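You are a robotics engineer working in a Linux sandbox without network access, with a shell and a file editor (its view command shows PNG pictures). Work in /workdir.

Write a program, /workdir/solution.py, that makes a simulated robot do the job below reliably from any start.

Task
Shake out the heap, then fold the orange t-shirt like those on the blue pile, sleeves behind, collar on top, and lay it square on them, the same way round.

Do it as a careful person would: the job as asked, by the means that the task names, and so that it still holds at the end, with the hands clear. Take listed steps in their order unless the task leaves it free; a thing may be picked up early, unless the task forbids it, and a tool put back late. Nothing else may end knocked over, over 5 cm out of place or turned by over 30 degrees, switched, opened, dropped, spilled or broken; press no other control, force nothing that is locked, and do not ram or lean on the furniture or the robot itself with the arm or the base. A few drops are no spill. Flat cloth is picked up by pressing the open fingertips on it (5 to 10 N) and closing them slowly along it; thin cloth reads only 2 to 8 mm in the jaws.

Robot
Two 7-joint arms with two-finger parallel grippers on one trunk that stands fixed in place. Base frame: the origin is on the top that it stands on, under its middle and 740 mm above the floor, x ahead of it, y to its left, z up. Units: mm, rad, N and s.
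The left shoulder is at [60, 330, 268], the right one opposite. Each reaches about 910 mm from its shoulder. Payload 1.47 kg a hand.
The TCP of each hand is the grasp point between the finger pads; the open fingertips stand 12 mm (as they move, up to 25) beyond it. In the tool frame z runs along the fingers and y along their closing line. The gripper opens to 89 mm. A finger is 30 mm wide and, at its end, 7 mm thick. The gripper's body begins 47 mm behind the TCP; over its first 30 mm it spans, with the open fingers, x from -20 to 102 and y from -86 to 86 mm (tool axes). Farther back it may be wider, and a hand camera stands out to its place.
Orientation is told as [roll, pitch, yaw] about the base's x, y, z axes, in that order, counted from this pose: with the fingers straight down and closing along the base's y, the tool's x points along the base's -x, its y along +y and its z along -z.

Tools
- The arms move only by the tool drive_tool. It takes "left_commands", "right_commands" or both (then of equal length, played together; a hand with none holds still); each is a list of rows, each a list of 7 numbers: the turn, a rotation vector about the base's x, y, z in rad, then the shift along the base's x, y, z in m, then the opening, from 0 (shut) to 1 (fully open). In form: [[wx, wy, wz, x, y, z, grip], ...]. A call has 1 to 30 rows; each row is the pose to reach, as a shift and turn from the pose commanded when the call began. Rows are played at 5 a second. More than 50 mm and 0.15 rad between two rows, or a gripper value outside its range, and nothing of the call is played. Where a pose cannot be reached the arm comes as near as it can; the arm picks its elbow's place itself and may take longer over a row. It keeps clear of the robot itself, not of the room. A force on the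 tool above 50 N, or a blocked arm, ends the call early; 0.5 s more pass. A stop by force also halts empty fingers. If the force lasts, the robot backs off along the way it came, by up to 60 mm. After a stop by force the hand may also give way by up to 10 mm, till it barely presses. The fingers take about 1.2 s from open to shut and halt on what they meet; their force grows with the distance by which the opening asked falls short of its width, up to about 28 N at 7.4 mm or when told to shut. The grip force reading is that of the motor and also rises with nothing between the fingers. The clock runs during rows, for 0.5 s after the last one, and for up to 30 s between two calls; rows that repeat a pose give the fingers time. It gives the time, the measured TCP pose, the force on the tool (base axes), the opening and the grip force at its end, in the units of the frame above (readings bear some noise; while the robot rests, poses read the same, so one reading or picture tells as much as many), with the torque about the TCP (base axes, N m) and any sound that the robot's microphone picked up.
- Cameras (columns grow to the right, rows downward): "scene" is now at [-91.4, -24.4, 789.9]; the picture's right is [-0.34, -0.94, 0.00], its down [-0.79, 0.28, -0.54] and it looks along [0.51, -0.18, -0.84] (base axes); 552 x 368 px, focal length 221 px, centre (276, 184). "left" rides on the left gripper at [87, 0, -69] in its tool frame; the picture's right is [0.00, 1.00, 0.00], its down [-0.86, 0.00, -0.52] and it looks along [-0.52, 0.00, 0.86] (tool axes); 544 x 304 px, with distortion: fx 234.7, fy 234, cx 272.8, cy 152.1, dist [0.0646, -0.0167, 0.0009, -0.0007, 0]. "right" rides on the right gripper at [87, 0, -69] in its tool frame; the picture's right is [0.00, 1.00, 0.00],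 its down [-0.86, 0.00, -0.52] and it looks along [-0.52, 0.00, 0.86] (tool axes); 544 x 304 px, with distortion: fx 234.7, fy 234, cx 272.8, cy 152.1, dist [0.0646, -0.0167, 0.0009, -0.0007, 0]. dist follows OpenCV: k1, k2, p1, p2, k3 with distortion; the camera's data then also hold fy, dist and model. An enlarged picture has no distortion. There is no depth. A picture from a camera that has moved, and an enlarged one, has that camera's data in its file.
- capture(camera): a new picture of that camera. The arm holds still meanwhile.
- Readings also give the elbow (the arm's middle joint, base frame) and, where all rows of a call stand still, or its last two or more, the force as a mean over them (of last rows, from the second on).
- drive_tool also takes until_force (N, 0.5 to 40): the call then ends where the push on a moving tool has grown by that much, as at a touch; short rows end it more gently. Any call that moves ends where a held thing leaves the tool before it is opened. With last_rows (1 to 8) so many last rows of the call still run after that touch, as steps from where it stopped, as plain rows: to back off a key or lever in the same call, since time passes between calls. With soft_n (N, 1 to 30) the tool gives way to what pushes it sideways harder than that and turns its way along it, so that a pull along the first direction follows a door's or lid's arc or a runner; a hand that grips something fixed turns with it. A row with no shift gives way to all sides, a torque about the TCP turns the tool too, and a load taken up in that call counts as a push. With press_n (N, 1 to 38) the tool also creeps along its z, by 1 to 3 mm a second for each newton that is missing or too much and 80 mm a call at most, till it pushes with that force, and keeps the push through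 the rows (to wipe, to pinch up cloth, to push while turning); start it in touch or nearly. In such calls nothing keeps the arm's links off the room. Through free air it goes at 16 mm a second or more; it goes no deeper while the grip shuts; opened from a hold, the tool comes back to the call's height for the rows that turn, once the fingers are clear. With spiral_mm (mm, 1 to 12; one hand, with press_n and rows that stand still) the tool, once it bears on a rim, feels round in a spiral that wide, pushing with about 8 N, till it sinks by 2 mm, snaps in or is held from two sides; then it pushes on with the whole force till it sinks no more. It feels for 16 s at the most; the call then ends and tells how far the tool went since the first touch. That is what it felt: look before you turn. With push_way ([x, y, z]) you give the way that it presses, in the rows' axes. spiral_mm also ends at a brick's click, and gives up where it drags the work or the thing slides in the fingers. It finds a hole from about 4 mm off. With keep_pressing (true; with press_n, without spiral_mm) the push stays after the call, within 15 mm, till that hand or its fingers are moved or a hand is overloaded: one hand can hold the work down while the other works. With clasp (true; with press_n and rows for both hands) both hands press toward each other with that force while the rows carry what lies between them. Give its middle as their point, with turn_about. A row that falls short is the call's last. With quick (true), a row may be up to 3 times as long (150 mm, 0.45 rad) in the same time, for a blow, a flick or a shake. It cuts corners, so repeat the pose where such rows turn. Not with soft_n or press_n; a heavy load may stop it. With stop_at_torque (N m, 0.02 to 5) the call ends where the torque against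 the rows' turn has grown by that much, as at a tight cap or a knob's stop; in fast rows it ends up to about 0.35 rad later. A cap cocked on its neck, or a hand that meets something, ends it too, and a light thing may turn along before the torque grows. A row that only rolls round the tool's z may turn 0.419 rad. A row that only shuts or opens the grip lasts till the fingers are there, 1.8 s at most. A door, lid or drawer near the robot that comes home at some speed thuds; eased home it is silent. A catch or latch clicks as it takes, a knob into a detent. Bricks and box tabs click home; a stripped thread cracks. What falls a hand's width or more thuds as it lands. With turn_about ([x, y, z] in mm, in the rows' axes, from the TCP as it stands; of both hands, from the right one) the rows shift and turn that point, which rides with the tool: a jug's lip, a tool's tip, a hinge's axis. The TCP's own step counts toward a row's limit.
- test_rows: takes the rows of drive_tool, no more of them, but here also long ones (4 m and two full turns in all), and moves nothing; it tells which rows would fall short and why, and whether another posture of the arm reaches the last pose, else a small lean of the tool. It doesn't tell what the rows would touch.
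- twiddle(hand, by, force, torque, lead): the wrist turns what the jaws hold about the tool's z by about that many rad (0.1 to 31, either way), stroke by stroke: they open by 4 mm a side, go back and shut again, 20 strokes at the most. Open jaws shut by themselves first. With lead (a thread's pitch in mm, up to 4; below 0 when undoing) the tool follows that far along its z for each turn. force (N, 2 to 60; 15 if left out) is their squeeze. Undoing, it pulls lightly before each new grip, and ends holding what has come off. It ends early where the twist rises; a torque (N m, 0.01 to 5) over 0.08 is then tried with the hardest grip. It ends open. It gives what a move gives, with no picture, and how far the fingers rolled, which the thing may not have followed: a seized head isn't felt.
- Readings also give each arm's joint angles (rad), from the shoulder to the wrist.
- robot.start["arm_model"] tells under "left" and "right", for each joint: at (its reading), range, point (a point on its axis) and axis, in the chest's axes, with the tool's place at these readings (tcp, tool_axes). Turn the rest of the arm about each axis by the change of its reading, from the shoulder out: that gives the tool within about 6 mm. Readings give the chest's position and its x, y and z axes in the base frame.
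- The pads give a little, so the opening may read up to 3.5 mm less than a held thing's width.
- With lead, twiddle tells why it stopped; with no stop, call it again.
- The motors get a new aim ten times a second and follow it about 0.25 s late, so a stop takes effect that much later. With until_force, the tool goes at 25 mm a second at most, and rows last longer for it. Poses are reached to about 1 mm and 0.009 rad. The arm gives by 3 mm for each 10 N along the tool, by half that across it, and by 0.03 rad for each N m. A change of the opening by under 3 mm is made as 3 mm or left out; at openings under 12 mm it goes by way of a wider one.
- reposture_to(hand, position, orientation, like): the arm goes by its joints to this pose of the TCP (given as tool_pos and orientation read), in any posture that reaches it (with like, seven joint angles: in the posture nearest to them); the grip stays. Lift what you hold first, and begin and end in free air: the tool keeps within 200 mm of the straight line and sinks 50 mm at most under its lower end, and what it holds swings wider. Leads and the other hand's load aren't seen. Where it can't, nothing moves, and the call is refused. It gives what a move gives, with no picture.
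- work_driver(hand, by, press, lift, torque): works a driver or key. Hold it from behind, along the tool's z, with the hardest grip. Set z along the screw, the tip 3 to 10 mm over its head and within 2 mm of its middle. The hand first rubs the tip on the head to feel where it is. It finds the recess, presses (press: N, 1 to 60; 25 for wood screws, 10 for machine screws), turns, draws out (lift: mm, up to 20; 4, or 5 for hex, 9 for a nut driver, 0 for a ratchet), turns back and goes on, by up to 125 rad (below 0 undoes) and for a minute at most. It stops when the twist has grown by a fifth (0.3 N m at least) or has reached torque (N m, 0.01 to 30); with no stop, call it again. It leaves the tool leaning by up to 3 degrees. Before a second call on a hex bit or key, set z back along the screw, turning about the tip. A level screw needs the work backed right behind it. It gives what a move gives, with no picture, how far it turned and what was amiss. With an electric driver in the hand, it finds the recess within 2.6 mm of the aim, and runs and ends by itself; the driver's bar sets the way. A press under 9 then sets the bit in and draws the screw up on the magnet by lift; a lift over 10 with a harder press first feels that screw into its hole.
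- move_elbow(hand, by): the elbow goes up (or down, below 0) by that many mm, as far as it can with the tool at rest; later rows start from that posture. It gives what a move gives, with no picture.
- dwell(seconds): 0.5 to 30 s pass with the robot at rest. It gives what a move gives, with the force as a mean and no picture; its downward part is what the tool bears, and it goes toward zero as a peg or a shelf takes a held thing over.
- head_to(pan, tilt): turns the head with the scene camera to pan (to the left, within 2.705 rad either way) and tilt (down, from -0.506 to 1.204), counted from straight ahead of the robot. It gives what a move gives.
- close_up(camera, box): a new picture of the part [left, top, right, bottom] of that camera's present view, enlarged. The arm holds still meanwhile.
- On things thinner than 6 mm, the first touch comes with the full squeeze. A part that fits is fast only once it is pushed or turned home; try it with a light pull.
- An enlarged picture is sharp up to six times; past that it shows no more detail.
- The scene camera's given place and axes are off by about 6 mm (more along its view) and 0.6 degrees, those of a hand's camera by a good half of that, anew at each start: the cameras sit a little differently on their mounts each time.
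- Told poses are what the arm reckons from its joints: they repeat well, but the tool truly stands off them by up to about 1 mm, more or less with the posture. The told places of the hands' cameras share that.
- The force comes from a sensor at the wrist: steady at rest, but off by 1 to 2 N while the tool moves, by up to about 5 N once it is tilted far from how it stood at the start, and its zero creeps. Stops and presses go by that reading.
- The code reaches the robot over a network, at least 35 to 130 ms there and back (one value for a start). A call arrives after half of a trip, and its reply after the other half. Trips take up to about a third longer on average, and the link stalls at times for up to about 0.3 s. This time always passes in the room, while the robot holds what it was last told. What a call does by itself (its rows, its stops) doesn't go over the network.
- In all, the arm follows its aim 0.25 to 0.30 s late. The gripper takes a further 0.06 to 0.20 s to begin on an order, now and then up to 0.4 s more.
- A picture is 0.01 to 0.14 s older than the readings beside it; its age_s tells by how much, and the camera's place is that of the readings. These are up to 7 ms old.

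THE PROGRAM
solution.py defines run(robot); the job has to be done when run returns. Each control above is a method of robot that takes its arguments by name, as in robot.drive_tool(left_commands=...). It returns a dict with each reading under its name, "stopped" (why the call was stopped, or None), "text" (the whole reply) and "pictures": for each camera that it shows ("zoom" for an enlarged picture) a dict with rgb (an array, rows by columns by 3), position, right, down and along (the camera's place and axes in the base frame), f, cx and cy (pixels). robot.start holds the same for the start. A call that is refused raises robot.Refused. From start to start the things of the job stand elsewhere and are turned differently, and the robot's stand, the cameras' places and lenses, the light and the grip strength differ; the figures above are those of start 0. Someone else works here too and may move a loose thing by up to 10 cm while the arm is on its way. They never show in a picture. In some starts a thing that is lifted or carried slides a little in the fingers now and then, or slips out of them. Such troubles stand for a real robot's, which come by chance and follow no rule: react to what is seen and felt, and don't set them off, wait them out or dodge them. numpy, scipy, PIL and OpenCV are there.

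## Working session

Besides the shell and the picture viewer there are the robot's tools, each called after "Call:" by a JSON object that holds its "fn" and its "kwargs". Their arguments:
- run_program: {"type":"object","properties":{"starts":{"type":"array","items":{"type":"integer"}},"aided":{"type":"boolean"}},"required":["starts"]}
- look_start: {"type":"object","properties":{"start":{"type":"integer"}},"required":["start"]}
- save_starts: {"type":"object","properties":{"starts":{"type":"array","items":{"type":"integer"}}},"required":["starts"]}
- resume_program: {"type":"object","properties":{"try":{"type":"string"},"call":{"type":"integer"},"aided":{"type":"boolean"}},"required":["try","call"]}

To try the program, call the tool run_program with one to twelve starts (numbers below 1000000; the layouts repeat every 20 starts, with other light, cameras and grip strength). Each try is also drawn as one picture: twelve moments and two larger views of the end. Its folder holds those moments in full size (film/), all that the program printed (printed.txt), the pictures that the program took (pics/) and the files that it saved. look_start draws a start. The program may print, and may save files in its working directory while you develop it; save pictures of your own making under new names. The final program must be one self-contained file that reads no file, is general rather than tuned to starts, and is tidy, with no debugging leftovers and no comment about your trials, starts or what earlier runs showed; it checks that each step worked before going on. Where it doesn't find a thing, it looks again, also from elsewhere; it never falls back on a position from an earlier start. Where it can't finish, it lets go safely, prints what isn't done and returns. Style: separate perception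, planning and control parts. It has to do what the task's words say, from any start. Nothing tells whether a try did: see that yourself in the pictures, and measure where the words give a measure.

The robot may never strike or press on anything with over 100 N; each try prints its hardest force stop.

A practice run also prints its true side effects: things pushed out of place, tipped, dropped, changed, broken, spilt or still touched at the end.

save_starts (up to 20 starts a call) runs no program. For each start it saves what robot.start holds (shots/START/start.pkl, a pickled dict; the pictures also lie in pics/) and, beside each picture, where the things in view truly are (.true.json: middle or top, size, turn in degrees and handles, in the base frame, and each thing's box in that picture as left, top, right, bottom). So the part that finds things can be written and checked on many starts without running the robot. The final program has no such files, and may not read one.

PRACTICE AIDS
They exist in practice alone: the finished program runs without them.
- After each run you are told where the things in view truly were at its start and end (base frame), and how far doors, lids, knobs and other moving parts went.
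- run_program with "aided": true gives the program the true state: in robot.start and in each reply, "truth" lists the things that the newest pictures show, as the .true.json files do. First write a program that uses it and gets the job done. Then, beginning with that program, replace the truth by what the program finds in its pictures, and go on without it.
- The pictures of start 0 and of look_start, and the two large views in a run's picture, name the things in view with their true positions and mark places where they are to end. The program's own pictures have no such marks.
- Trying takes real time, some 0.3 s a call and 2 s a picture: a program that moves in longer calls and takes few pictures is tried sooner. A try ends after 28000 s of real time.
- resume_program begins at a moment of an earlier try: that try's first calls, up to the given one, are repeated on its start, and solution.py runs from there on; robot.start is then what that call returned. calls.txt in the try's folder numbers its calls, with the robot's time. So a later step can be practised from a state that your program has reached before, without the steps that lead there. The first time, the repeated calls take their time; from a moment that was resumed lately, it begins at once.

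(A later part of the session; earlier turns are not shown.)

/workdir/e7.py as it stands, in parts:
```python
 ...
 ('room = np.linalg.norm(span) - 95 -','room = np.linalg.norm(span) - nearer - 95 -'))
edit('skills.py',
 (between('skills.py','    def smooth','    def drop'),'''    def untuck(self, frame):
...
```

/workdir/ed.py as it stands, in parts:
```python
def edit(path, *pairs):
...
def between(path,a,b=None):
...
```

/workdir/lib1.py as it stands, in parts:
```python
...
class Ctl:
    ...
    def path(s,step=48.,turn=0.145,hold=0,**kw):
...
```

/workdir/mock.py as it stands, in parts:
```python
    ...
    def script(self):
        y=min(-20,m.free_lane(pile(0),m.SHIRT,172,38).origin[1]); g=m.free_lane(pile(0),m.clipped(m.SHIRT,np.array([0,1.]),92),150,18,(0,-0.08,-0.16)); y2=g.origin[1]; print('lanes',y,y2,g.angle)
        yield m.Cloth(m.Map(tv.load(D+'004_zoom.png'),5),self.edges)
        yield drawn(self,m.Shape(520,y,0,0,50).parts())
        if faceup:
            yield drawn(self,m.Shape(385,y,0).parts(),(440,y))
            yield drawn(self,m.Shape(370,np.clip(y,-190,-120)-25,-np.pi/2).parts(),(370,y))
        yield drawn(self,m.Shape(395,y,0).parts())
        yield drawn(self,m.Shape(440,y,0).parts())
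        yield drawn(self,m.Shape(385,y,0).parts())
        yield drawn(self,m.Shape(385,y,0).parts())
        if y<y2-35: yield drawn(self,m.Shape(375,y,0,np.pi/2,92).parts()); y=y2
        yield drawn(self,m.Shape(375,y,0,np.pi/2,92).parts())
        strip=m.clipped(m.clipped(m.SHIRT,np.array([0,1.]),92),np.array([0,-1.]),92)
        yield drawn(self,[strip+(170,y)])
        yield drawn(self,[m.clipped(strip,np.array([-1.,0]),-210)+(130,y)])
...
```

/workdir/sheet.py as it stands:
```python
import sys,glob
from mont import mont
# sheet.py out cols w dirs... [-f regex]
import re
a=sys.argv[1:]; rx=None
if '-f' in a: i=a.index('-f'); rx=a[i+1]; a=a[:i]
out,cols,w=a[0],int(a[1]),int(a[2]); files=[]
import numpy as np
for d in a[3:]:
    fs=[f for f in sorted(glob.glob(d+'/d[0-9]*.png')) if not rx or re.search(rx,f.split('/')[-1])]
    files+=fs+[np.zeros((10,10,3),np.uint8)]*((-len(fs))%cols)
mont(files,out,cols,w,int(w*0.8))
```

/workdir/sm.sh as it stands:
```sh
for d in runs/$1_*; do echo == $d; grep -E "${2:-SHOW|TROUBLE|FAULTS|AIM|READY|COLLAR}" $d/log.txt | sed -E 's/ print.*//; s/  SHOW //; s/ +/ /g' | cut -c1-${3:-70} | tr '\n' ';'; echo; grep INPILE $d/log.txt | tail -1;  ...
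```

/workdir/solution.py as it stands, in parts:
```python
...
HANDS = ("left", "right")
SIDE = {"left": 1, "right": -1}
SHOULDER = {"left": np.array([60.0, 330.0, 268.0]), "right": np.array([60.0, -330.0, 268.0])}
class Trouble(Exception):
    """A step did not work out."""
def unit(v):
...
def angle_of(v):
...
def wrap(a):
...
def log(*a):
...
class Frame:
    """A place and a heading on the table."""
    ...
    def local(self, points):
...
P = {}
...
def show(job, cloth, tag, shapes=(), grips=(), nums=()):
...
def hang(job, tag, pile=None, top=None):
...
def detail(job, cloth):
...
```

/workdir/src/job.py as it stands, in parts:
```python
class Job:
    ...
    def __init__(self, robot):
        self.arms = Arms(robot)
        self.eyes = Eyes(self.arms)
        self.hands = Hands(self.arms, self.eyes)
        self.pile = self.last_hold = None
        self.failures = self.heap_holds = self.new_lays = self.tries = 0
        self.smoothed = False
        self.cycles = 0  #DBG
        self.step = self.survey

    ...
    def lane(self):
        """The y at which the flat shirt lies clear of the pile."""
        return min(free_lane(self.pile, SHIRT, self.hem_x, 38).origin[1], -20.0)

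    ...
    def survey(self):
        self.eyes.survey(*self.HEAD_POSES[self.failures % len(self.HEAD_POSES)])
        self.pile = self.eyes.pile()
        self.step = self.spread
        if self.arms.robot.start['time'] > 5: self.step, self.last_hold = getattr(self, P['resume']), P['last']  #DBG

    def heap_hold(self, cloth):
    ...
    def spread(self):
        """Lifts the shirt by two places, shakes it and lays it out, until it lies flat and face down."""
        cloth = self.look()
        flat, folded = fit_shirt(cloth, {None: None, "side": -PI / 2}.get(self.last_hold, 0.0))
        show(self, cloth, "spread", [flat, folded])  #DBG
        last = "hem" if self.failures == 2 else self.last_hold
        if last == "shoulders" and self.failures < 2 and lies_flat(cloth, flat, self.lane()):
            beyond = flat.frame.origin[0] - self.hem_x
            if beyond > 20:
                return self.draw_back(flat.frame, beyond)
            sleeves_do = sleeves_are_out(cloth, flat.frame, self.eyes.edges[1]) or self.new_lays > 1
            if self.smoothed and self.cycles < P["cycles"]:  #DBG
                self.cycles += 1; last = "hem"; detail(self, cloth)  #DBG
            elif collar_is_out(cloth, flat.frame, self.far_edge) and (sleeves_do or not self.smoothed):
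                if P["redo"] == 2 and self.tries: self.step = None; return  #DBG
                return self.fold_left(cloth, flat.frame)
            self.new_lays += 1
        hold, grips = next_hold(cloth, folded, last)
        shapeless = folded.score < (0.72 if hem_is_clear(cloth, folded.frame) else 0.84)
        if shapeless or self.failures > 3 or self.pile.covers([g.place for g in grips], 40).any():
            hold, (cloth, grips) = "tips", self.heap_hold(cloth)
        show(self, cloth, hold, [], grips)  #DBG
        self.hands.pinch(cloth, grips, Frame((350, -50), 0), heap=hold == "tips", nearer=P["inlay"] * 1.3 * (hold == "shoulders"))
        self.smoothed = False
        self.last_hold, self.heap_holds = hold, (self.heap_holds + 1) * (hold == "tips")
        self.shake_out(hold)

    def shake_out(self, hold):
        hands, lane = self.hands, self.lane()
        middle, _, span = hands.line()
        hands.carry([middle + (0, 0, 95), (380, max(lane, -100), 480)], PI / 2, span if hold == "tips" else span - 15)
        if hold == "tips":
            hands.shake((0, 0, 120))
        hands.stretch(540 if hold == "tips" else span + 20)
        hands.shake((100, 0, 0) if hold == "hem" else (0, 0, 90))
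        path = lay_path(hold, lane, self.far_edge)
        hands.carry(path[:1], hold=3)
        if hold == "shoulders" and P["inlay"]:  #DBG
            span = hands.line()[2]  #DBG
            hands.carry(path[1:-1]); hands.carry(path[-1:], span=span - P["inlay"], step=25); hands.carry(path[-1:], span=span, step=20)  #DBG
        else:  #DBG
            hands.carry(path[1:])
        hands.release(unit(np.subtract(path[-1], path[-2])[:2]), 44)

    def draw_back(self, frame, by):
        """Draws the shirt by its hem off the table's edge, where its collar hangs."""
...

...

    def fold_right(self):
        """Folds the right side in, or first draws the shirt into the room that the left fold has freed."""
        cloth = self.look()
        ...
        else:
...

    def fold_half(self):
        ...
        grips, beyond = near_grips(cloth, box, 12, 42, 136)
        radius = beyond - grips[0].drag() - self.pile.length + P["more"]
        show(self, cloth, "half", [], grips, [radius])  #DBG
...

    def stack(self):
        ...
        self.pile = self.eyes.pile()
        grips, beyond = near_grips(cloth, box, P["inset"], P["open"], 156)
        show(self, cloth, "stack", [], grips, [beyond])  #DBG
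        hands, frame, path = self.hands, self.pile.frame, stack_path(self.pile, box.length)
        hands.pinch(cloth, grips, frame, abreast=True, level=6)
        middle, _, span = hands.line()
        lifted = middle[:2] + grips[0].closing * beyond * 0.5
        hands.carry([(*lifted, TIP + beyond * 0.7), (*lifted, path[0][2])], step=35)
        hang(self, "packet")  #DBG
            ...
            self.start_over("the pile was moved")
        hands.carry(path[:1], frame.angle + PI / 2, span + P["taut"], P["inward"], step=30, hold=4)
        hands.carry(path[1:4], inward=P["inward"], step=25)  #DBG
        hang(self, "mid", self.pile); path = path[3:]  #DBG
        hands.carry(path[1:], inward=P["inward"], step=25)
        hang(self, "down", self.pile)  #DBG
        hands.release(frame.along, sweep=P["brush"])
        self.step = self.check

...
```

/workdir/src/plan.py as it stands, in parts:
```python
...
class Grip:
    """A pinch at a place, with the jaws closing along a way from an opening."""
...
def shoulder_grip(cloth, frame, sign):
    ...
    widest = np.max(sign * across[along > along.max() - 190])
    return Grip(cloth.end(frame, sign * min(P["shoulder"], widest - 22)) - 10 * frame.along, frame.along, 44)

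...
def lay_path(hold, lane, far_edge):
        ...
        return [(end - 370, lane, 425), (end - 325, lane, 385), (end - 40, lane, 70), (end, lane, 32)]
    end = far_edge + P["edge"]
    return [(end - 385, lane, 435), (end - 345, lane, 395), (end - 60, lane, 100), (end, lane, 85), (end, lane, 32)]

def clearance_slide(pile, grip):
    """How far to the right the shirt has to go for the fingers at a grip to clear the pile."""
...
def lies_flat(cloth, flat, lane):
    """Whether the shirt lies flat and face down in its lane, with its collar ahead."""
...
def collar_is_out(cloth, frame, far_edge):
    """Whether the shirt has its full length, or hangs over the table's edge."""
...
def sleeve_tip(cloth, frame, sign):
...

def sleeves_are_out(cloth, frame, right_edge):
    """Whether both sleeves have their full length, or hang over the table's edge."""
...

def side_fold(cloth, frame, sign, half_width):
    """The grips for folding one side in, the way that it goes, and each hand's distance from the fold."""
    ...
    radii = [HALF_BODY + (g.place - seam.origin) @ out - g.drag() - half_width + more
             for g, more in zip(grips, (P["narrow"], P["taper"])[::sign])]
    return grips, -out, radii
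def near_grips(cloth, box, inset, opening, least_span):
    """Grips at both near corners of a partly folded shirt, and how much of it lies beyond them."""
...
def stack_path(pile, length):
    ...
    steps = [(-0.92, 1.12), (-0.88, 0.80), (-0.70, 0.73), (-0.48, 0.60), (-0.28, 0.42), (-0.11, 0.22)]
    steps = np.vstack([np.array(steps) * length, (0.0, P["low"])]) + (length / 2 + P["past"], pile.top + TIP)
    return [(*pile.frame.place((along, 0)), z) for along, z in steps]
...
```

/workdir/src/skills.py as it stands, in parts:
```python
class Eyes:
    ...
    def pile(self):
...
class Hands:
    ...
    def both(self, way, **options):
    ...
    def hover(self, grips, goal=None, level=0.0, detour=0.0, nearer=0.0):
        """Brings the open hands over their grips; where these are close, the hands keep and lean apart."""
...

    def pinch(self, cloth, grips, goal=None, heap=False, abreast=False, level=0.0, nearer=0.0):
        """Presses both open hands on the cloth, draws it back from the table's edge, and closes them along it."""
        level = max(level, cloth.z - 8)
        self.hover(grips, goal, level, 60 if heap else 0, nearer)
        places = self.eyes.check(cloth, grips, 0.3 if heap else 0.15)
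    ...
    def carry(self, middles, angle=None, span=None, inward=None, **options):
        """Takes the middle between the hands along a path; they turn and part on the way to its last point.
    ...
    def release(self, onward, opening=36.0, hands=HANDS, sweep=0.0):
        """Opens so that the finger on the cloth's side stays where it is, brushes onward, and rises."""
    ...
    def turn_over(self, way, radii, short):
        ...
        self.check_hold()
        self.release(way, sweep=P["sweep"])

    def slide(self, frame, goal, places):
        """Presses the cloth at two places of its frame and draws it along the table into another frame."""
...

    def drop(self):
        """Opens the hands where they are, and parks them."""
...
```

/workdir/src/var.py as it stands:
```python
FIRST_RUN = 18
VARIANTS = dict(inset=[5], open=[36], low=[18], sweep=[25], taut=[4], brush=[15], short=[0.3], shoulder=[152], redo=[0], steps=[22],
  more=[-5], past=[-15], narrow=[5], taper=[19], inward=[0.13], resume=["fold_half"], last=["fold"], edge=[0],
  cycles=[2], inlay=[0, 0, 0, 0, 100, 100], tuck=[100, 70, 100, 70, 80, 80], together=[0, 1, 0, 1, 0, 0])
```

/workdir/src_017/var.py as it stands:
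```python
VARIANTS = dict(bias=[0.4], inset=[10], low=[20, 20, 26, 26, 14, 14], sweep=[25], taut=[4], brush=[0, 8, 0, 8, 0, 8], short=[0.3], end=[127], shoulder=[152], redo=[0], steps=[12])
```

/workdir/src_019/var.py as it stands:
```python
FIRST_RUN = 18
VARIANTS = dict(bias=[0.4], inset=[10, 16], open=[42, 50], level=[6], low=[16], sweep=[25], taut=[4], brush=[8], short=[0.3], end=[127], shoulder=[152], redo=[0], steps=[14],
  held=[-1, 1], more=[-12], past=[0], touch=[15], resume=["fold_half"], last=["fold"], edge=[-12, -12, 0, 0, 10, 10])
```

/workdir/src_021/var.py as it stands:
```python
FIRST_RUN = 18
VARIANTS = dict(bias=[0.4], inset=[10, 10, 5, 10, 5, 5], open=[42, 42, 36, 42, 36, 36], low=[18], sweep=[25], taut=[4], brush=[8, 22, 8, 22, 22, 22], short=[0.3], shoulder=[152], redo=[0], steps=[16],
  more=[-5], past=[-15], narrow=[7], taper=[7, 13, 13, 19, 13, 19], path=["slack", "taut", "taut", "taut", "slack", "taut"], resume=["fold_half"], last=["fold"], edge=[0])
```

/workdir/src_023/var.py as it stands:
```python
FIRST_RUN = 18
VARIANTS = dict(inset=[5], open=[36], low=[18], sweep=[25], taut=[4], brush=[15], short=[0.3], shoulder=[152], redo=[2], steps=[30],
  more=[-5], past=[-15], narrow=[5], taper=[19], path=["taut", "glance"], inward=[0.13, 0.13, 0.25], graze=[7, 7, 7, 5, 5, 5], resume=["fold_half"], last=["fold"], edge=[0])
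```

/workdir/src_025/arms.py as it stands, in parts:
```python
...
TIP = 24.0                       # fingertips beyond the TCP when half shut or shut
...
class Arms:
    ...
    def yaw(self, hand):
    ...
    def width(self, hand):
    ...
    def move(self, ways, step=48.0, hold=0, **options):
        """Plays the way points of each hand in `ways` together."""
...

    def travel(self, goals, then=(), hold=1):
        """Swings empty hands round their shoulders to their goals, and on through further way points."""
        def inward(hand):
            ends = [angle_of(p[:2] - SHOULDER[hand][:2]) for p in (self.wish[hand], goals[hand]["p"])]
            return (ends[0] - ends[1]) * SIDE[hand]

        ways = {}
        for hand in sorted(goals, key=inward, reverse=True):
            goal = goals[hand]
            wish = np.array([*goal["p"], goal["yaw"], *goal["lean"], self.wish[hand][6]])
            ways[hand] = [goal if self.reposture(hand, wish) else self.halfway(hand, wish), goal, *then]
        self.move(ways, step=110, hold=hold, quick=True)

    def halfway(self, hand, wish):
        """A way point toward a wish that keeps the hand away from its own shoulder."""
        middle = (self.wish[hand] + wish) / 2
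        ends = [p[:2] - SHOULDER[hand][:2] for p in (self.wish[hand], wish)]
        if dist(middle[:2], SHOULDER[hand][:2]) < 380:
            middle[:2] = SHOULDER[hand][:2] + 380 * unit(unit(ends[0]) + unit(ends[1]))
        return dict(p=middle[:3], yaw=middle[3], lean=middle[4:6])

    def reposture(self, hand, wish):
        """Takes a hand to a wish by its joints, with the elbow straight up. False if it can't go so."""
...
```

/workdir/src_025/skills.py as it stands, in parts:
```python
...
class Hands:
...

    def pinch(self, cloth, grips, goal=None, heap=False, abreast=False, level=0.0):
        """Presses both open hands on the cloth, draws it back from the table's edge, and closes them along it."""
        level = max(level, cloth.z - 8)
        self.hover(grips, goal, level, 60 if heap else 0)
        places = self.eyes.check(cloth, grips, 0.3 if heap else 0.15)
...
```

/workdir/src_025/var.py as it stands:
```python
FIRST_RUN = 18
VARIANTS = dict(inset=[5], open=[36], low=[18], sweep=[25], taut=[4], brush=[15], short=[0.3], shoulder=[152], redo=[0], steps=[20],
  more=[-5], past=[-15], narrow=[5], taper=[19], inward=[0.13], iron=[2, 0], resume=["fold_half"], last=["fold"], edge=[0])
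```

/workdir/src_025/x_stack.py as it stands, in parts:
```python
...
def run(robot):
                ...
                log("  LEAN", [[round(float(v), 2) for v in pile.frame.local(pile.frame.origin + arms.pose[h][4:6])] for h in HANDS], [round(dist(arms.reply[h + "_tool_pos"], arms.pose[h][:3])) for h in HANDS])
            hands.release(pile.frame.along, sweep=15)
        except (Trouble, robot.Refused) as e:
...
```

```bash
cd /workdir; cp -r src src_026; cat > e8.py <<'EOF'
from ed import edit, between
edit('plan.py',
 (between('plan.py','def sleeves_are_out','def side_fold'), '''def short_sleeves(cloth, frame, right_edge, least):
    """The hands on whose side a sleeve lies on the table and ends less than that far from the middle."""
    tips = [sleeve_tip(cloth, frame, SIDE[hand]) for hand in HANDS]
    log("  SLEEVES", frame.local(tips).round().tolist(), tips[1][1], right_edge)  #DBG
    return [hand for hand, tip in zip(HANDS, tips) if abs(frame.local(tip)[1]) < least and tip[1] > right_edge + 6]


'''),
 ('min(P["shoulder"], widest - 22)', 'min(152, widest - 22)'),
 (between('plan.py','    end = far_edge + P["edge"]','def clearance_slide'), '''    steps = ((385, 435), (345, 395), (60, 100), (0, 85), (0, 32))
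    return [(far_edge - before, lane, z) for before, z in steps]


'''),
 ('(P["narrow"], P["taper"])[::sign]', '(5, 19)[::sign]'),
 ('(0.0, P["low"])]) + (length / 2 + P["past"], pile.top + TIP)', '(0.0, 18.0)]) + (length / 2 - 15, pile.top + TIP)'),
)
edit('arms.py',
 (between('arms.py','    def travel(','    def halfway'), '''    def travel(self, goals, then=(), hold=1):
        """Swings empty hands round their shoulders to their goals, and on through further way points.

        Where one hand bars the other's way, they go in the other order.
        """
        def inward(hand):
            ends = [angle_of(p[:2] - SHOULDER[hand][:2]) for p in (starts[hand], wishes[hand])]
            return (ends[0] - ends[1]) * SIDE[hand]

        starts = {hand: self.wish[hand].copy() for hand in goals}
        wishes = {hand: np.array([*g["p"], g["yaw"], *g["lean"], starts[hand][6]]) for hand, g in goals.items()}
        order = sorted(goals, key=inward, reverse=True)
        barred = [hand for hand in order if not self.reposture(hand, wishes[hand])]
        first = order[0]
        if barred and first not in barred and inward(first) > 0 and self.reposture(first, starts[first]):
            barred.append(first)
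        for hand in barred:
            if not self.reposture(hand, wishes[hand]):
                self.move({hand: [self.halfway(hand, wishes[hand]), goals[hand]]}, step=110, quick=True)
        self.move({hand: [goal, *then] for hand, goal in goals.items()}, step=110, hold=hold, quick=True)

'''))
edit('skills.py',
 ('abreast=False, level=0.0, nearer=0.0):', 'abreast=False, level=0.0):'),
 ('60 if heap else 0, nearer)', '60 if heap else 0)'),
 ('sweep=P["sweep"])', 'sweep=25)'),
 (between('skills.py','    def slide(','    def drop('), '''    def set_down(self, frame, places, nearer=0.0):
        """Puts the open fingertips on the cloth at two places of its frame."""
        self.hover([Grip(place, frame.along, 30) for place in frame.place(places)], nearer=nearer)
        self.both([dict(z=70), dict(z=TIP + 16), dict(z=TIP + 6)], step=60)

    def slide(self, frame, goal, places):
        """Presses the cloth at two places of its frame and draws it along the table into another frame."""
        self.set_down(frame, places)
        turn = wrap(goal.angle - frame.angle)
        self.arms.move({hand: [dict(n=3), dict(p=place, yaw=self.arms.yaw(hand) + turn)]
                        for hand, place in zip(HANDS, goal.place(places))}, step=20, press_n=4)
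        self.both([dict(by=(0, 0, 95))])

    def untuck(self, frame, sides):
        """Draws sleeves inward along the table, so that a cuff rolled under comes out, and back again."""
        self.set_down(frame, [(330, 138), (330, -138)], nearer=130)
        ways = {hand: [dict(n=3)] for hand in HANDS}
        for side in sides:
            out = np.append(SIDE[side] * frame.left, 0.0)
            for hand in HANDS:
                ways[hand] += [dict(by=by * out * (hand == side)) for by in (-100, 105)]
        self.arms.move(ways, step=20, press_n=4)
        self.both([dict(by=(0, 0, 95))])

'''))
edit('job.py',
 ('        self.smoothed = False\n        self.cycles = 0  #DBG\n', '        self.untucked = False\n'),
 ('SHIRT, self.hem_x, 38)', 'SHIRT, self.hem_x, 56)'),
 ("        if self.arms.robot.start['time'] > 5: self.step, self.last_hold = getattr(self, P['resume']), P['last']  #DBG\n", ''),
 (between('job.py','        if last == "shoulders" and self.failures < 2','        hold, grips = next_hold'), '''        if last == "shoulders" and self.failures < 2 and lies_flat(cloth, flat, self.lane()):
            if P["redo"] == 2 and self.tries: self.step = None; return  #DBG
            if self.straighten_and_fold(cloth, flat.frame):
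                return
            self.new_lays += 1
'''),
 (', nearer=P["inlay"] * 1.3 * (hold == "shoulders"))\n        self.smoothed = False', ')\n        self.untucked = False'),
 (between('job.py','        if hold == "shoulders" and P["inlay"]','        hands.release(unit(np.subtract'), '        hands.carry(path[1:])\n'),
 (between('job.py','    def draw_back','    def fold_right'), '''    def straighten_and_fold(self, cloth, frame):
        """Takes the flat shirt one step on: off the table's edge, away from the pile, cuffs out, left side in.

        False if it has to be laid out anew.
        """
        grips, way, radii = side_fold(cloth, frame, 1, self.pile.width / 2)
        overhang, aside = frame.origin[0] - self.hem_x, clearance_slide(self.pile, grips[0])
        tucked = short_sleeves(cloth, frame, self.eyes.edges[1], 205 if self.untucked else 232)
        if overhang > 20:
            self.hands.slide(frame, Frame(frame.place((-overhang, 0)), frame.angle), [(45, 120), (45, -120)])
        elif not collar_is_out(cloth, frame, self.far_edge):
            return False
        elif aside:
            self.hands.slide(frame, Frame(frame.origin - (0, aside + 6), frame.angle), [(330, -110), (90, -110)])
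        elif tucked and not self.untucked:
            detail(self, cloth)  #DBG
            self.hands.untuck(frame, tucked)
            self.untucked = True
        elif tucked and self.new_lays < 2:
            return False
        else:
            detail(self, cloth)  #DBG
            self.fold_side(cloth, grips, way, radii)
            self.step = self.fold_right
        return True

    def fold_side(self, cloth, grips, way, radii):
        show(self, cloth, "side", [], grips, radii)  #DBG
        self.hands.pinch(cloth, grips)
        self.hands.turn_over(way, radii, 0.3)

'''),
 ('self.pile.length + P["more"]', 'self.pile.length - 5'),
 ('near_grips(cloth, box, P["inset"], P["open"], 156)', 'near_grips(cloth, box, 10 + 4 * self.failures, 42, P["span"])'),
 ('''abreast=True, level=6)
''', '''abreast=True, level=6)
        if min(self.arms.width(hand) for hand in HANDS) < 4 and self.failures < 2:
            raise Trouble("a hand holds only the outer layers")
'''),
 ('span + P["taut"], P["inward"], step=30', 'span + 4, 0.13, step=30'),
 ('hands.carry(path[1:4], inward=P["inward"], step=25)  #DBG\n        hang(self, "mid", self.pile); path = path[3:]  #DBG\n        hands.carry(path[1:], inward=P["inward"], step=25)', 'hands.carry(path[1:], inward=0.13, step=25)'),
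 ('sweep=P["brush"]', 'sweep=15'),
)
open('src/var.py','w').write('FIRST_RUN = 18\nVARIANTS = dict(span=[156], redo=[0], steps=[30])\n')
EOF
python3 e8.py && sh b.sh; sed -i 's/self.hem_x, 38/self.hem_x, 56/; s/m.SHIRT,172,38/m.SHIRT,172,56/' mock.py; for a in "0 375 380 124" "0 401 180 61" "0 405 191 90 f"; do python3 mock.py $a | tail -8; done; grep -n 'P\[' solution.py
```

```text
lanes -20 -10.0 0.0
[]
mock ok 230.00000000000023
lanes -220.0 -30.0 -0.16
[]
mock ok 245.20000000000033
lanes -190.0 -10.0 -0.08
[]
mock ok 303.8000000000004
1235:            if P["redo"] == 2 and self.tries: self.step = None; return  #DBG
1333:        grips, beyond = near_grips(cloth, box, 10 + 4 * self.failures, 42, P["span"])
1358:        if P["redo"] == 2 and self.tries == 1: faults = faults + ["test"]  #DBG
1359:        if faults and P["redo"] and self.tries < 2:
1379:    for _ in range(P["steps"]):
1447:    for k, vals in VARIANTS.items(): P[k] = vals[v % len(vals)]
```

```bash
cd /workdir; printf 'FIRST_RUN = 18\nVARIANTS = dict(span=[156], redo=[1], steps=[30])\n' > src/var.py; sh b.sh
```

```text
(no output)
```

Call:
{"fn": "run_program", "kwargs": {"starts": [720,721,722,724,725,727,729,732,733,736,738,739], "aided": true}}

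```text
start 720: the program ran to its end; ended at 341 s after 212 calls; force stops 0; side effects: none; picture: runs/027_start720/film.png
truly, at the start (base frame, mm): orange t-shirt middle [392.0, -119.0, 32.0], its own corners (two of the hem, then the upper outer ends) [[471.0, -115.0, 1.0], [399.0, -124.0, 1.0], [343.0, -21.0, 1.0], [447.0, -196.0, 1.0]], the middle of its top edge [308.0, -97.0, 5.0], 20% lying open
truly, at the end (base frame, mm): orange t-shirt middle [403.0, 395.0, 53.0], its own corners (two of the hem, then the upper outer ends) [[360.0, 300.0, 49.0], [305.0, 375.0, 48.0], [409.0, 348.0, 63.0], [341.0, 407.0, 52.0]], the middle of its top edge [302.0, 332.0, 43.0], 29% lying open; folded blue t-shirt middle [376.0, 380.0, 31.0], turned 124.0 degrees; folded blue t-shirt middle [371.0, 375.0, 10.0], turned 121.0 degrees; yellow dish towel middle [181.0, 691.0, 29.0], its own corners [[67.0, 745.0, 6.0], [165.0, 699.0, 1.0], [259.0, 643.0, 1.0], [150.0, 630.0, 1.0]], 16% lying open
[]

start 721: the program ran to its end; ended at 362 s after 213 calls; force stops 0; side effects: none; picture: runs/027_start721/film.png
truly, at the start (base frame, mm): orange t-shirt middle [392.0, -119.0, 32.0], its own corners (two of the hem, then the upper outer ends) [[471.0, -115.0, 1.0], [399.0, -124.0, 1.0], [343.0, -21.0, 1.0], [447.0, -196.0, 1.0]], the middle of its top edge [308.0, -97.0, 5.0], 20% lying open; folded blue t-shirt middle [354.0, 228.0, 31.0], turned 77.0 degrees; folded blue t-shirt middle [344.0, 229.0, 10.0], turned 74.0 degrees
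truly, at the end (base frame, mm): orange t-shirt middle [373.0, 223.0, 55.0], its own corners (two of the hem, then the upper outer ends) [[272.0, 210.0, 51.0], [295.0, 275.0, 47.0], [344.0, 185.0, 60.0], [359.0, 267.0, 59.0]], the middle of its top edge [264.0, 253.0, 43.0], 27% lying open; folded blue t-shirt middle [354.0, 228.0, 31.0], turned 77.0 degrees; folded blue t-shirt middle [344.0, 229.0, 10.0], turned 74.0 degrees; yellow dish towel middle [181.0, 691.0, 29.0], its own corners [[67.0, 745.0, 6.0], [165.0, 699.0, 1.0], [259.0, 643.0, 1.0], [150.0, 630.0, 1.0]], 16% lying open
[]

start 722: the program ran to its end; ended at 369 s after 212 calls; force stops 0; side effects: none; picture: runs/027_start722/film.png
truly, at the start (base frame, mm): orange t-shirt middle [392.0, -119.0, 32.0], its own corners (two of the hem, then the upper outer ends) [[471.0, -115.0, 1.0], [399.0, -124.0, 1.0], [343.0, -21.0, 1.0], [447.0, -196.0, 1.0]], the middle of its top edge [308.0, -97.0, 5.0], 20% lying open
truly, at the end (base frame, mm): orange t-shirt middle [390.0, 308.0, 55.0], its own corners (two of the hem, then the upper outer ends) [[324.0, 242.0, 50.0], [325.0, 342.0, 46.0], [345.0, 268.0, 65.0], [348.0, 330.0, 51.0]], the middle of its top edge [259.0, 315.0, 43.0], 32% lying open; folded blue t-shirt middle [367.0, 308.0, 31.0], turned 93.0 degrees; folded blue t-shirt middle [355.0, 302.0, 10.0], turned 91.0 degrees; yellow dish towel middle [180.0, 691.0, 29.0], its own corners [[67.0, 745.0, 6.0], [165.0, 699.0, 1.0], [259.0, 643.0, 1.0], [150.0, 630.0, 1.0]], 16% lying open
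[]

start 724: the program ran to its end; ended at 332 s after 200 calls; force stops 0; side effects: none; picture: runs/027_start724/film.png
truly, at the start (base frame, mm): orange t-shirt middle [392.0, -119.0, 32.0], its own corners (two of the hem, then the upper outer ends) [[471.0, -115.0, 1.0], [399.0, -124.0, 1.0], [343.0, -21.0, 1.0], [447.0, -196.0, 1.0]], the middle of its top edge [308.0, -97.0, 5.0], 20% lying open
truly, at the end (base frame, mm): orange t-shirt middle [418.0, 389.0, 54.0], its own corners (two of the hem, then the upper outer ends) [[365.0, 320.0, 47.0], [334.0, 377.0, 52.0], [413.0, 322.0, 56.0], [352.0, 420.0, 57.0]], the middle of its top edge [312.0, 326.0, 43.0], 28% lying open; folded blue t-shirt middle [394.0, 373.0, 31.0], turned 120.0 degrees; folded blue t-shirt middle [388.0, 369.0, 10.0], turned 118.0 degrees; yellow dish towel middle [181.0, 691.0, 29.0], its own corners [[67.0, 745.0, 6.0], [165.0, 699.0, 1.0], [259.0, 643.0, 1.0], [150.0, 630.0, 1.0]], 16% lying open
[]

start 725: the program ran to its end; ended at 444 s after 252 calls; force stops 0; side effects: none; picture: runs/027_start725/film.png
truly, at the start (base frame, mm): orange t-shirt middle [398.0, -101.0, 32.0], its own corners (two of the hem, then the upper outer ends) [[319.0, -105.0, 1.0], [391.0, -96.0, 1.0], [447.0, -199.0, 1.0], [343.0, -24.0, 1.0]], the middle of its top edge [482.0, -123.0, 5.0], 20% lying open
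truly, at the end (base frame, mm): orange t-shirt middle [383.0, 363.0, 55.0], its own corners (two of the hem, then the upper outer ends) [[286.0, 347.0, 45.0], [308.0, 419.0, 45.0], [371.0, 340.0, 66.0], [354.0, 420.0, 54.0]], the middle of its top edge [269.0, 397.0, 43.0], 28% lying open; folded blue t-shirt middle [361.0, 370.0, 31.0], turned 75.0 degrees; folded blue t-shirt middle [351.0, 370.0, 10.0], turned 73.0 degrees; yellow dish towel middle [180.0, 691.0, 29.0], its own corners [[67.0, 745.0, 6.0], [165.0, 699.0, 1.0], [259.0, 643.0, 1.0], [150.0, 630.0, 1.0]], 16% lying open
[]

start 727: the program ran to its end; ended at 439 s after 252 calls; force stops 0; side effects: none; picture: runs/027_start727/film.png
truly, at the start (base frame, mm): orange t-shirt middle [398.0, -101.0, 32.0], its own corners (two of the hem, then the upper outer ends) [[319.0, -105.0, 1.0], [391.0, -96.0, 1.0], [447.0, -199.0, 1.0], [343.0, -24.0, 1.0]], the middle of its top edge [482.0, -123.0, 5.0], 20% lying open; folded blue t-shirt middle [417.0, 223.0, 31.0], turned 79.0 degrees; folded blue t-shirt middle [407.0, 225.0, 10.0], turned 76.0 degrees
truly, at the end (base frame, mm): orange t-shirt middle [434.0, 215.0, 55.0], its own corners (two of the hem, then the upper outer ends) [[331.0, 189.0, 46.0], [356.0, 273.0, 52.0], [383.0, 181.0, 60.0], [404.0, 268.0, 53.0]], the middle of its top edge [323.0, 236.0, 43.0], 27% lying open; folded blue t-shirt middle [417.0, 223.0, 31.0], turned 79.0 degrees; folded blue t-shirt middle [407.0, 225.0, 10.0], turned 76.0 degrees; yellow dish towel middle [180.0, 691.0, 29.0], its own corners [[67.0, 745.0, 6.0], [165.0, 699.0, 1.0], [259.0, 643.0, 1.0], [150.0, 630.0, 1.0]], 16% lying open
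[]

start 729: the program ran to its end; ended at 411 s after 239 calls; force stops 0; side effects: none; picture: runs/027_start729/film.png
truly, at the start (base frame, mm): orange t-shirt middle [398.0, -101.0, 32.0], its own corners (two of the hem, then the upper outer ends) [[319.0, -105.0, 1.0], [391.0, -96.0, 1.0], [447.0, -199.0, 1.0], [343.0, -24.0, 1.0]], the middle of its top edge [482.0, -123.0, 5.0], 20% lying open; folded blue t-shirt middle [394.0, 207.0, 31.0], turned 90.0 degrees; folded blue t-shirt middle [384.0, 204.0, 10.0], turned 87.0 degrees
truly, at the end (base frame, mm): orange t-shirt middle [414.0, 213.0, 55.0], its own corners (two of the hem, then the upper outer ends) [[330.0, 178.0, 46.0], [333.0, 248.0, 46.0], [365.0, 177.0, 62.0], [373.0, 256.0, 51.0]], the middle of its top edge [294.0, 234.0, 43.0], 28% lying open; folded blue t-shirt middle [394.0, 207.0, 31.0], turned 90.0 degrees; yellow dish towel middle [180.0, 691.0, 29.0], its own corners [[67.0, 745.0, 6.0], [165.0, 699.0, 1.0], [259.0, 643.0, 1.0], [150.0, 630.0, 1.0]], 16% lying open; folded blue t-shirt middle [384.0, 204.0, 10.0], turned 87.0 degrees
[]

start 732: the program ran to its end; ended at 427 s after 264 calls; force stops 0; side effects: none; picture: runs/027_start732/film.png
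truly, at the start (base frame, mm): orange t-shirt middle [392.0, -119.0, 32.0], its own corners (two of the hem, then the upper outer ends) [[471.0, -115.0, 1.0], [399.0, -124.0, 1.0], [343.0, -21.0, 1.0], [447.0, -196.0, 1.0]], the middle of its top edge [308.0, -97.0, 5.0], 20% lying open; folded blue t-shirt middle [401.0, 180.0, 31.0], turned 61.0 degrees; folded blue t-shirt middle [392.0, 177.0, 10.0], turned 58.0 degrees
truly, at the end (base frame, mm): orange t-shirt middle [420.0, 167.0, 55.0], its own corners (two of the hem, then the upper outer ends) [[311.0, 159.0, 43.0], [365.0, 239.0, 49.0], [363.0, 136.0, 60.0], [413.0, 235.0, 59.0]], the middle of its top edge [326.0, 232.0, 43.0], 28% lying open; yellow dish towel middle [181.0, 691.0, 29.0], its own corners [[67.0, 745.0, 6.0], [165.0, 699.0, 1.0], [259.0, 643.0, 1.0], [150.0, 630.0, 1.0]], 16% lying open; folded blue t-shirt middle [401.0, 180.0, 31.0], turned 61.0 degrees; folded blue t-shirt middle [392.0, 177.0, 10.0], turned 58.0 degrees
stopped in row 8 (right hand): the held thing left the tool;
a hand fell short by 57 mm
[]

start 733: the program ran to its end; ended at 378 s after 212 calls; force stops 0; side effects: none; picture: runs/027_start733/film.png
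truly, at the start (base frame, mm): orange t-shirt middle [392.0, -119.0, 32.0], its own corners (two of the hem, then the upper outer ends) [[471.0, -115.0, 1.0], [399.0, -124.0, 1.0], [343.0, -21.0, 1.0], [447.0, -196.0, 1.0]], the middle of its top edge [308.0, -97.0, 5.0], 20% lying open; folded blue t-shirt middle [346.0, 220.0, 31.0], turned 112.0 degrees; folded blue t-shirt middle [338.0, 212.0, 10.0], turned 110.0 degrees
truly, at the end (base frame, mm): orange t-shirt middle [363.0, 225.0, 54.0], its own corners (two of the hem, then the upper outer ends) [[305.0, 142.0, 46.0], [281.0, 231.0, 55.0], [346.0, 164.0, 61.0], [303.0, 261.0, 56.0]], the middle of its top edge [252.0, 176.0, 43.0], 29% lying open; folded blue t-shirt middle [346.0, 220.0, 31.0], turned 112.0 degrees; folded blue t-shirt middle [338.0, 212.0, 10.0], turned 110.0 degrees; yellow dish towel middle [181.0, 691.0, 29.0], its own corners [[67.0, 745.0, 6.0], [165.0, 699.0, 1.0], [259.0, 643.0, 1.0], [150.0, 630.0, 1.0]], 16% lying open
[]

start 736: the program ran to its end; ended at 355 s after 212 calls; force stops 0; side effects: none; picture: runs/027_start736/film.png
truly, at the start (base frame, mm): orange t-shirt middle [392.0, -119.0, 32.0], its own corners (two of the hem, then the upper outer ends) [[471.0, -115.0, 1.0], [399.0, -124.0, 1.0], [343.0, -21.0, 1.0], [447.0, -196.0, 1.0]], the middle of its top edge [308.0, -97.0, 5.0], 20% lying open; folded blue t-shirt middle [405.0, 191.0, 31.0], turned 90.0 degrees; folded blue t-shirt middle [395.0, 188.0, 10.0], turned 88.0 degrees
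truly, at the end (base frame, mm): orange t-shirt middle [432.0, 188.0, 56.0], its own corners (two of the hem, then the upper outer ends) [[347.0, 138.0, 49.0], [354.0, 217.0, 47.0], [412.0, 141.0, 71.0], [401.0, 225.0, 59.0]], the middle of its top edge [309.0, 192.0, 43.0], 28% lying open; folded blue t-shirt middle [405.0, 191.0, 31.0], turned 90.0 degrees; yellow dish towel middle [180.0, 691.0, 29.0], its own corners [[67.0, 745.0, 6.0], [165.0, 699.0, 1.0], [259.0, 643.0, 1.0], [150.0, 630.0, 1.0]], 16% lying open; folded blue t-shirt middle [395.0, 188.0, 10.0], turned 88.0 degrees
[]

start 738: the program ran to its end; ended at 343 s after 199 calls; force stops 0; side effects: none; picture: runs/027_start738/film.png
truly, at the start (base frame, mm): orange t-shirt middle [392.0, -119.0, 32.0], its own corners (two of the hem, then the upper outer ends) [[471.0, -115.0, 1.0], [399.0, -124.0, 1.0], [343.0, -21.0, 1.0], [447.0, -196.0, 1.0]], the middle of its top edge [308.0, -97.0, 5.0], 20% lying open; folded blue t-shirt middle [395.0, 330.0, 31.0], turned 60.0 degrees
truly, at the end (base frame, mm): orange t-shirt middle [412.0, 324.0, 54.0], its own corners (two of the hem, then the upper outer ends) [[319.0, 326.0, 50.0], [374.0, 406.0, 53.0], [352.0, 315.0, 62.0], [404.0, 365.0, 58.0]], the middle of its top edge [307.0, 376.0, 43.0], 29% lying open; folded blue t-shirt middle [395.0, 329.0, 31.0], turned 60.0 degrees; folded blue t-shirt middle [387.0, 326.0, 10.0], turned 58.0 degrees; yellow dish towel middle [180.0, 691.0, 29.0], its own corners [[67.0, 745.0, 6.0], [165.0, 699.0, 1.0], [259.0, 643.0, 1.0], [150.0, 630.0, 1.0]], 16% lying open
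[]

start 739: the program ran to its end; ended at 329 s after 200 calls; force stops 0; side effects: none; picture: runs/027_start739/film.png
truly, at the start (base frame, mm): orange t-shirt middle [392.0, -119.0, 32.0], its own corners (two of the hem, then the upper outer ends) [[471.0, -115.0, 1.0], [399.0, -124.0, 1.0], [343.0, -21.0, 1.0], [447.0, -196.0, 1.0]], the middle of its top edge [308.0, -97.0, 5.0], 20% lying open; folded blue t-shirt middle [370.0, 333.0, 31.0], turned 98.0 degrees
truly, at the end (base frame, mm): orange t-shirt middle [399.0, 334.0, 55.0], its own corners (two of the hem, then the upper outer ends) [[322.0, 287.0, 45.0], [308.0, 355.0, 48.0], [380.0, 280.0, 60.0], [368.0, 359.0, 62.0]], the middle of its top edge [282.0, 329.0, 43.0], 27% lying open; folded blue t-shirt middle [370.0, 333.0, 31.0], turned 98.0 degrees; folded blue t-shirt middle [359.0, 323.0, 10.0], turned 95.0 degrees; yellow dish towel middle [180.0, 691.0, 29.0], its own corners [[67.0, 745.0, 6.0], [165.0, 699.0, 1.0], [259.0, 643.0, 1.0], [150.0, 630.0, 1.0]], 16% lying open
[]
```

```bash
cd /workdir; sh sm.sh 027 'FAULTS|INPILE|TROUBLE|REFUSED|SLEEVES' 200 | grep -v "^$" | head -120; python3 sheet.py s.png 4 400 runs/027_start7* -f 'result'
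```

```text
== runs/027_start720
 REFUSED left [339. -17.7 182. 1.7 0. -0. 88.8] it found no way there; nothing moved; SLEEVES [[331.0, 241.0], [320.0, -221.0]] -234.0 -430.0; SLEEVES [[333.0, 245.0], [342.0, -220.0]] -234.0 -430.0; SLEEVES [[329.0, 251.0], [330.0, -239.0]] -260.0 -430.0; INPILE own [[-58, -57, 49], [-61, 35, 48], [9, -44, 63], [-13, 41, 52]] box [[136, -78], [125, 89], [-79, 91], [-78, -96]] neck [-88, 1, 43] top 71.0 pile seen [2, -1, 0]; FAULTS beyond [[19.0, -3.0], [-13.0, 5.0]] size [6. 2.] fill 0.88 turn 0.06;
  INPILE own [[-58, -57, 49], [-61, 35, 48], [9, -44, 63], [-13, 41, 52]] box [[136, -78], [125, 89], [-79, 91], [-78, -96]] neck [-88, 1, 43] top 71.0 pile seen [2, -1, 0]
== runs/027_start721
 REFUSED left [344.3 -18.4 182. 1.6 0. -0. 88.8] it found no way there; nothing moved; SLEEVES [[328.0, 239.0], [340.0, -214.0]] -400.0 -420.0; SLEEVES [[330.0, 240.0], [343.0, -218.0]] -400.0 -420.0; SLEEVES [[328.0, 243.0], [331.0, -238.0]] -422.0 -420.0; REFUSED right [ 380. -480. 300. 3.2 0. -0. 36. ] it found no way there; nothing moved; INPILE own [[-75, -35, 51], [-68, 32, 47], [0, -44, 60], [-3, 39, 59]] box [[114, 80], [-94, 83], [-88, -86], [119, -80]] neck [-93, 4, 43] top 73.0 pile seen [2, -2, 0]; FAULTS beyond [[5.0, -3.0], [-7.0, -2.0]] size [-2. -5.] fill 0.88 turn 0.03;
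  INPILE own [[-75, -35, 51], [-68, 32, 47], [0, -44, 60], [-3, 39, 59]] box [[114, 80], [-94, 83], [-88, -86], [119, -80]] neck [-93, 4, 43] top 73.0 pile seen [2, -2, 0]
== runs/027_start722
 REFUSED left [333. -21.5 182. 1.7 0. -0. 88.8] it found no way there; nothing moved; SLEEVES [[335.0, 242.0], [336.0, -208.0]] -270.0 -430.0; SLEEVES [[336.0, 244.0], [351.0, -210.0]] -272.0 -430.0; SLEEVES [[338.0, 244.0], [320.0, -242.0]] -304.0 -430.0; INPILE own [[-46, -63, 50], [-40, 36, 46], [-24, -38, 65], [-17, 22, 51]] box [[114, -90], [120, 82], [-100, 103], [-100, -86]] neck [-107, 12, 43] top 80.0 pile seen [2, 0, 0]; FAULTS beyond [[11.0, 7.0], [4.0, 4.0]] size [14. 11.] fill 0.88 turn -0.06;
  INPILE own [[-46, -63, 50], [-40, 36, 46], [-24, -38, 65], [-17, 22, 51]] box [[114, -90], [120, 82], [-100, 103], [-100, -86]] neck [-107, 12, 43] top 80.0 pile seen [2, 0, 0]
== runs/027_start724
 REFUSED left [336.9 -18.6 182. 1.7 0. -0. 88.8] it found no way there; nothing moved; SLEEVES [[324.0, 223.0], [308.0, -223.0]] -244.0 -422.0; SLEEVES [[336.0, 225.0], [360.0, -207.0]] -226.0 -422.0; SLEEVES [[323.0, 246.0], [318.0, -248.0]] -264.0 -422.0; INPILE own [[-51, -31, 47], [-49, 33, 52], [-9, -53, 56], [-12, 61, 57]] box [[129, -79], [127, 84], [-91, 88], [-83, -90]] neck [-94, 0, 43] top 73.0 pile seen [0, 0, 0]; FAULTS beyond [[15.0, -5.0], [-9.0, -6.0]] size [ 6. -11.] fill 0.91 turn 0.02;
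  INPILE own [[-51, -31, 47], [-49, 33, 52], [-9, -53, 56], [-12, 61, 57]] box [[129, -79], [127, 84], [-91, 88], [-83, -90]] neck [-94, 0, 43] top 73.0 pile seen [0, 0, 0]
== runs/027_start725
 REFUSED left [335.5 -14.2 182. 2.1 0. -0. 88.8] it found no way there; nothing moved; SLEEVES [[281.0, 212.0], [338.0, -210.0]] -258.0 -392.0; SLEEVES [[322.0, 226.0], [350.0, -226.0]] -270.0 -392.0; SLEEVES [[315.0, 229.0], [339.0, -231.0]] -276.0 -392.0; INPILE own [[-66, -41, 45], [-63, 33, 45], [17, -26, 66], [-19, 46, 54]] box [[118, 84], [-90, 88], [-92, -87], [118, -86]] neck [-95, 2, 43] top 77.0 pile seen [1, -1, 0]; FAULTS beyond [[9.0, -3.0], [-7.0, -2.0]] size [ 2. -6.] fill 0.89 turn -0.01;
  INPILE own [[-66, -41, 45], [-63, 33, 45], [17, -26, 66], [-19, 46, 54]] box [[118, 84], [-90, 88], [-92, -87], [118, -86]] neck [-95, 2, 43] top 77.0 pile seen [1, -1, 0]
== runs/027_start727
 REFUSED left [336.2 -10.7 182. 2.1 0. -0. 88.8] it found no way there; nothing moved; SLEEVES [[303.0, 229.0], [316.0, -211.0]] -378.0 -420.0; SLEEVES [[340.0, 241.0], [345.0, -224.0]] -380.0 -420.0; SLEEVES [[339.0, 242.0], [336.0, -231.0]] -386.0 -420.0; INPILE own [[-77, -49, 46], [-69, 37, 52], [-25, -47, 60], [-21, 41, 53]] box [[111, 81], [-85, 91], [-87, -95], [112, -90]] neck [-94, -5, 43] top 74.0 pile seen [0, -2, 0]; FAULTS beyond [[4.0, -4.0], [-9.0, 5.0]] size [-5. 1.] fill 0.88 turn -0.0;
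  INPILE own [[-77, -49, 46], [-69, 37, 52], [-25, -47, 60], [-21, 41, 53]] box [[111, 81], [-85, 91], [-87, -95], [112, -90]] neck [-94, -5, 43] top 74.0 pile seen [0, -2, 0]
== runs/027_start729
 REFUSED left [335.5 -18.8 182. 2.1 0. -0. 88.8] it found no way there; nothing moved; SLEEVES [[329.0, 232.0], [335.0, -219.0]] -384.0 -426.0; SLEEVES [[332.0, 240.0], [346.0, -234.0]] -406.0 -426.0; INPILE own [[-64, -29, 46], [-61, 41, 46], [-29, -30, 62], [-21, 49, 51]] box [[122, 80], [-109, 83], [-96, -75], [116, -79]] neck [-100, 27, 43] top 74.0 pile seen [2, -1, 0]; FAULTS beyond [[11.0, 13.0], [-3.0, -9.0]] size [8. 4.] fill 0.89 turn -0.06;
  INPILE own [[-64, -29, 46], [-61, 41, 46], [-29, -30, 62], [-21, 49, 51]] box [[122, 80], [-109, 83], [-96, -75], [116, -79]] neck [-100, 27, 43] top 74.0 pile seen [2, -1, 0]
== runs/027_start732
 REFUSED left [338.9 -22.7 182. 1.6 0. -0. 88.8] it found no way there; nothing moved; SLEEVES [[327.0, 241.0], [351.0, -190.0]] -404.0 -424.0; SLEEVES [[332.0, 246.0], [368.0, -186.0]] -406.0 -424.0; SLEEVES [[337.0, 242.0], [360.0, -189.0]] -404.0 -424.0; TROUBLE stopped in row 8 (right hand): the held thing left the tool; the commanded pose is now the measured one; SLEEVES [[340.0, 243.0], [373.0, -181.0]] -408.0 -428.0; SLEEVES [[337.0, 246.0], [379.0, -168.0]] -408.0 -428.0; SLEEVES [[337.0, 241.0], [378.0, -159.0]] -406.0 -428.0; TROUBLE a hand fell short by 57 mm; SLEEVES [[331.0, 245.0], [389.0, -156.0]] -410.0 -432.0; REFUSED left [ 136.2 -187.7 122. 3. 0. -0. 30. ] it found no way there; nothing moved; INPILE own [[-68, -61, 43], [-60, 34, 49], [-11, -56, 60], [-16, 53, 59]] box [[123, 75], [-87, 86], [-91, -81], [115, -88]] neck [-90, 9, 43] top 77.0 pile seen [1, -2, -1]; FAULTS beyond [[12.0, -1.0], [-10.0, 1.0]] size [2.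 1.] fill 0.88 turn -0.06;
  INPILE own [[-68, -61, 43], [-60, 34, 49], [-11, -56, 60], [-16, 53, 59]] box [[123, 75], [-87, 86], [-91, -81], [115, -88]] neck [-90, 9, 43] top 77.0 pile seen [1, -2, -1]
== runs/027_start733
 REFUSED left [338.2 -19.3 182. 1.6 0. -0. 88.8] it found no way there; nothing moved; SLEEVES [[323.0, 240.0], [361.0, -196.0]] -336.0 -428.0; SLEEVES [[332.0, 234.0], [363.0, -205.0]] -336.0 -428.0; SLEEVES [[325.0, 241.0], [330.0, -242.0]] -382.0 -428.0; INPILE own [[-67, -56, 46], [-56, 34, 55], [-20, -51, 61], [-24, 54, 56]] box [[120, -78], [115, 82], [-102, 84], [-92, -95]] neck [-103, -5, 43] top 74.0 pile seen [3, 0, 1]; FAULTS beyond [[6.0, -2.0], [3.0, 2.0]] size [8. 0.] fill 0.88 turn 0.04;
  INPILE own [[-67, -56, 46], [-56, 34, 55], [-20, -51, 61], [-24, 54, 56]] box [[120, -78], [115, 82], [-102, 84], [-92, -95]] neck [-103, -5, 43] top 74.0 pile seen [3, 0, 1]
== runs/027_start736
 REFUSED left [341.3 -25.2 182. 1.7 0. -0. 88.8] it found no way there; nothing moved; SLEEVES [[301.0, 229.0], [345.0, -221.0]] -404.0 -424.0; SLEEVES [[321.0, 238.0], [347.0, -224.0]] -402.0 -424.0; SLEEVES [[326.0, 239.0], [323.0, -238.0]] -416.0 -424.0; INPILE own [[-58, -53, 49], [-51, 26, 47], [7, -50, 71], [-4, 34, 59]] box [[118, -88], [118, 83], [-99, 72], [-85, -98]] neck [-96, 1, 43] top 77.0 pile seen [2, -1, 0]; FAULTS beyond [[13.0, -5.0], [-5.0, 3.0]] size [ 8. -2.] fill 0.9 turn 0.02;
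  INPILE own [[-58, -53, 49], [-51, 26, 47], [7, -50, 71], [-4, 34, 59]] box [[118, -88], [118, 83], [-99, 72], [-85, -98]] neck [-96, 1, 43] top 77.0 pile seen [2, -1, 0]
== runs/027_start738
 REFUSED left [340.3 -17.9 182. 1.6 0. -0. 88.8] it found no way there; nothing moved; SLEEVES [[331.0, 240.0], [313.0, -232.0]] -336.0 -422.0; SLEEVES [[326.0, 241.0], [330.0, -233.0]] -340.0 -422.0; INPILE own [[-64, -40, 50], [-56, 56, 53], [-30, -33, 62], [-10, 35, 58]] box [[115, 85], [-95, 92], [-88, -93], [122, -76]] neck [-99, -3, 43] top 72.0 pile seen [2, 0, 0]; FAULTS beyond [[9.0, 6.0], [-3.0, 2.0]] size [6. 7.] fill 0.87 turn 0.04;
  INPILE own [[-64, -40, 50], [-56, 56, 53], [-30, -33, 62], [-10, 35, 58]] box [[115, 85], [-95, 92], [-88, -93], [122, -76]] neck [-99, -3, 43] top 72.0 pile seen [2, 0, 0]
== runs/027_start739
 REFUSED left [341. -19.2 182. 1.6 0. -0. 88.8] it found no way there; nothing moved; SLEEVES [[331.0, 239.0], [330.0, -207.0]] -236.0 -424.0; SLEEVES [[333.0, 248.0], [339.0, -207.0]] -240.0 -424.0; SLEEVES [[336.0, 244.0], [307.0, -231.0]] -262.0 -424.0; INPILE own [[-53, -38, 45], [-58, 30, 48], [2, -53, 60], [1, 26, 62]] box [[125, -86], [121, 83], [-79, 87], [-86, -88]] neck [-87, 8, 43] top 77.0 pile seen [2, 0, 0]; FAULTS beyond [[13.0, -2.0], [-10.0, -2.0]] size [ 3. -4.] fill 0.88 turn -0.0;
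  INPILE own [[-53, -38, 45], [-58, 30, 48], [2, -53, 60], [1, 26, 62]] box [[125, -86], [121, 83], [-79, 87], [-86, -88]] neck [-87, 8, 43] top 77.0 pile seen [2, 0, 0]
```

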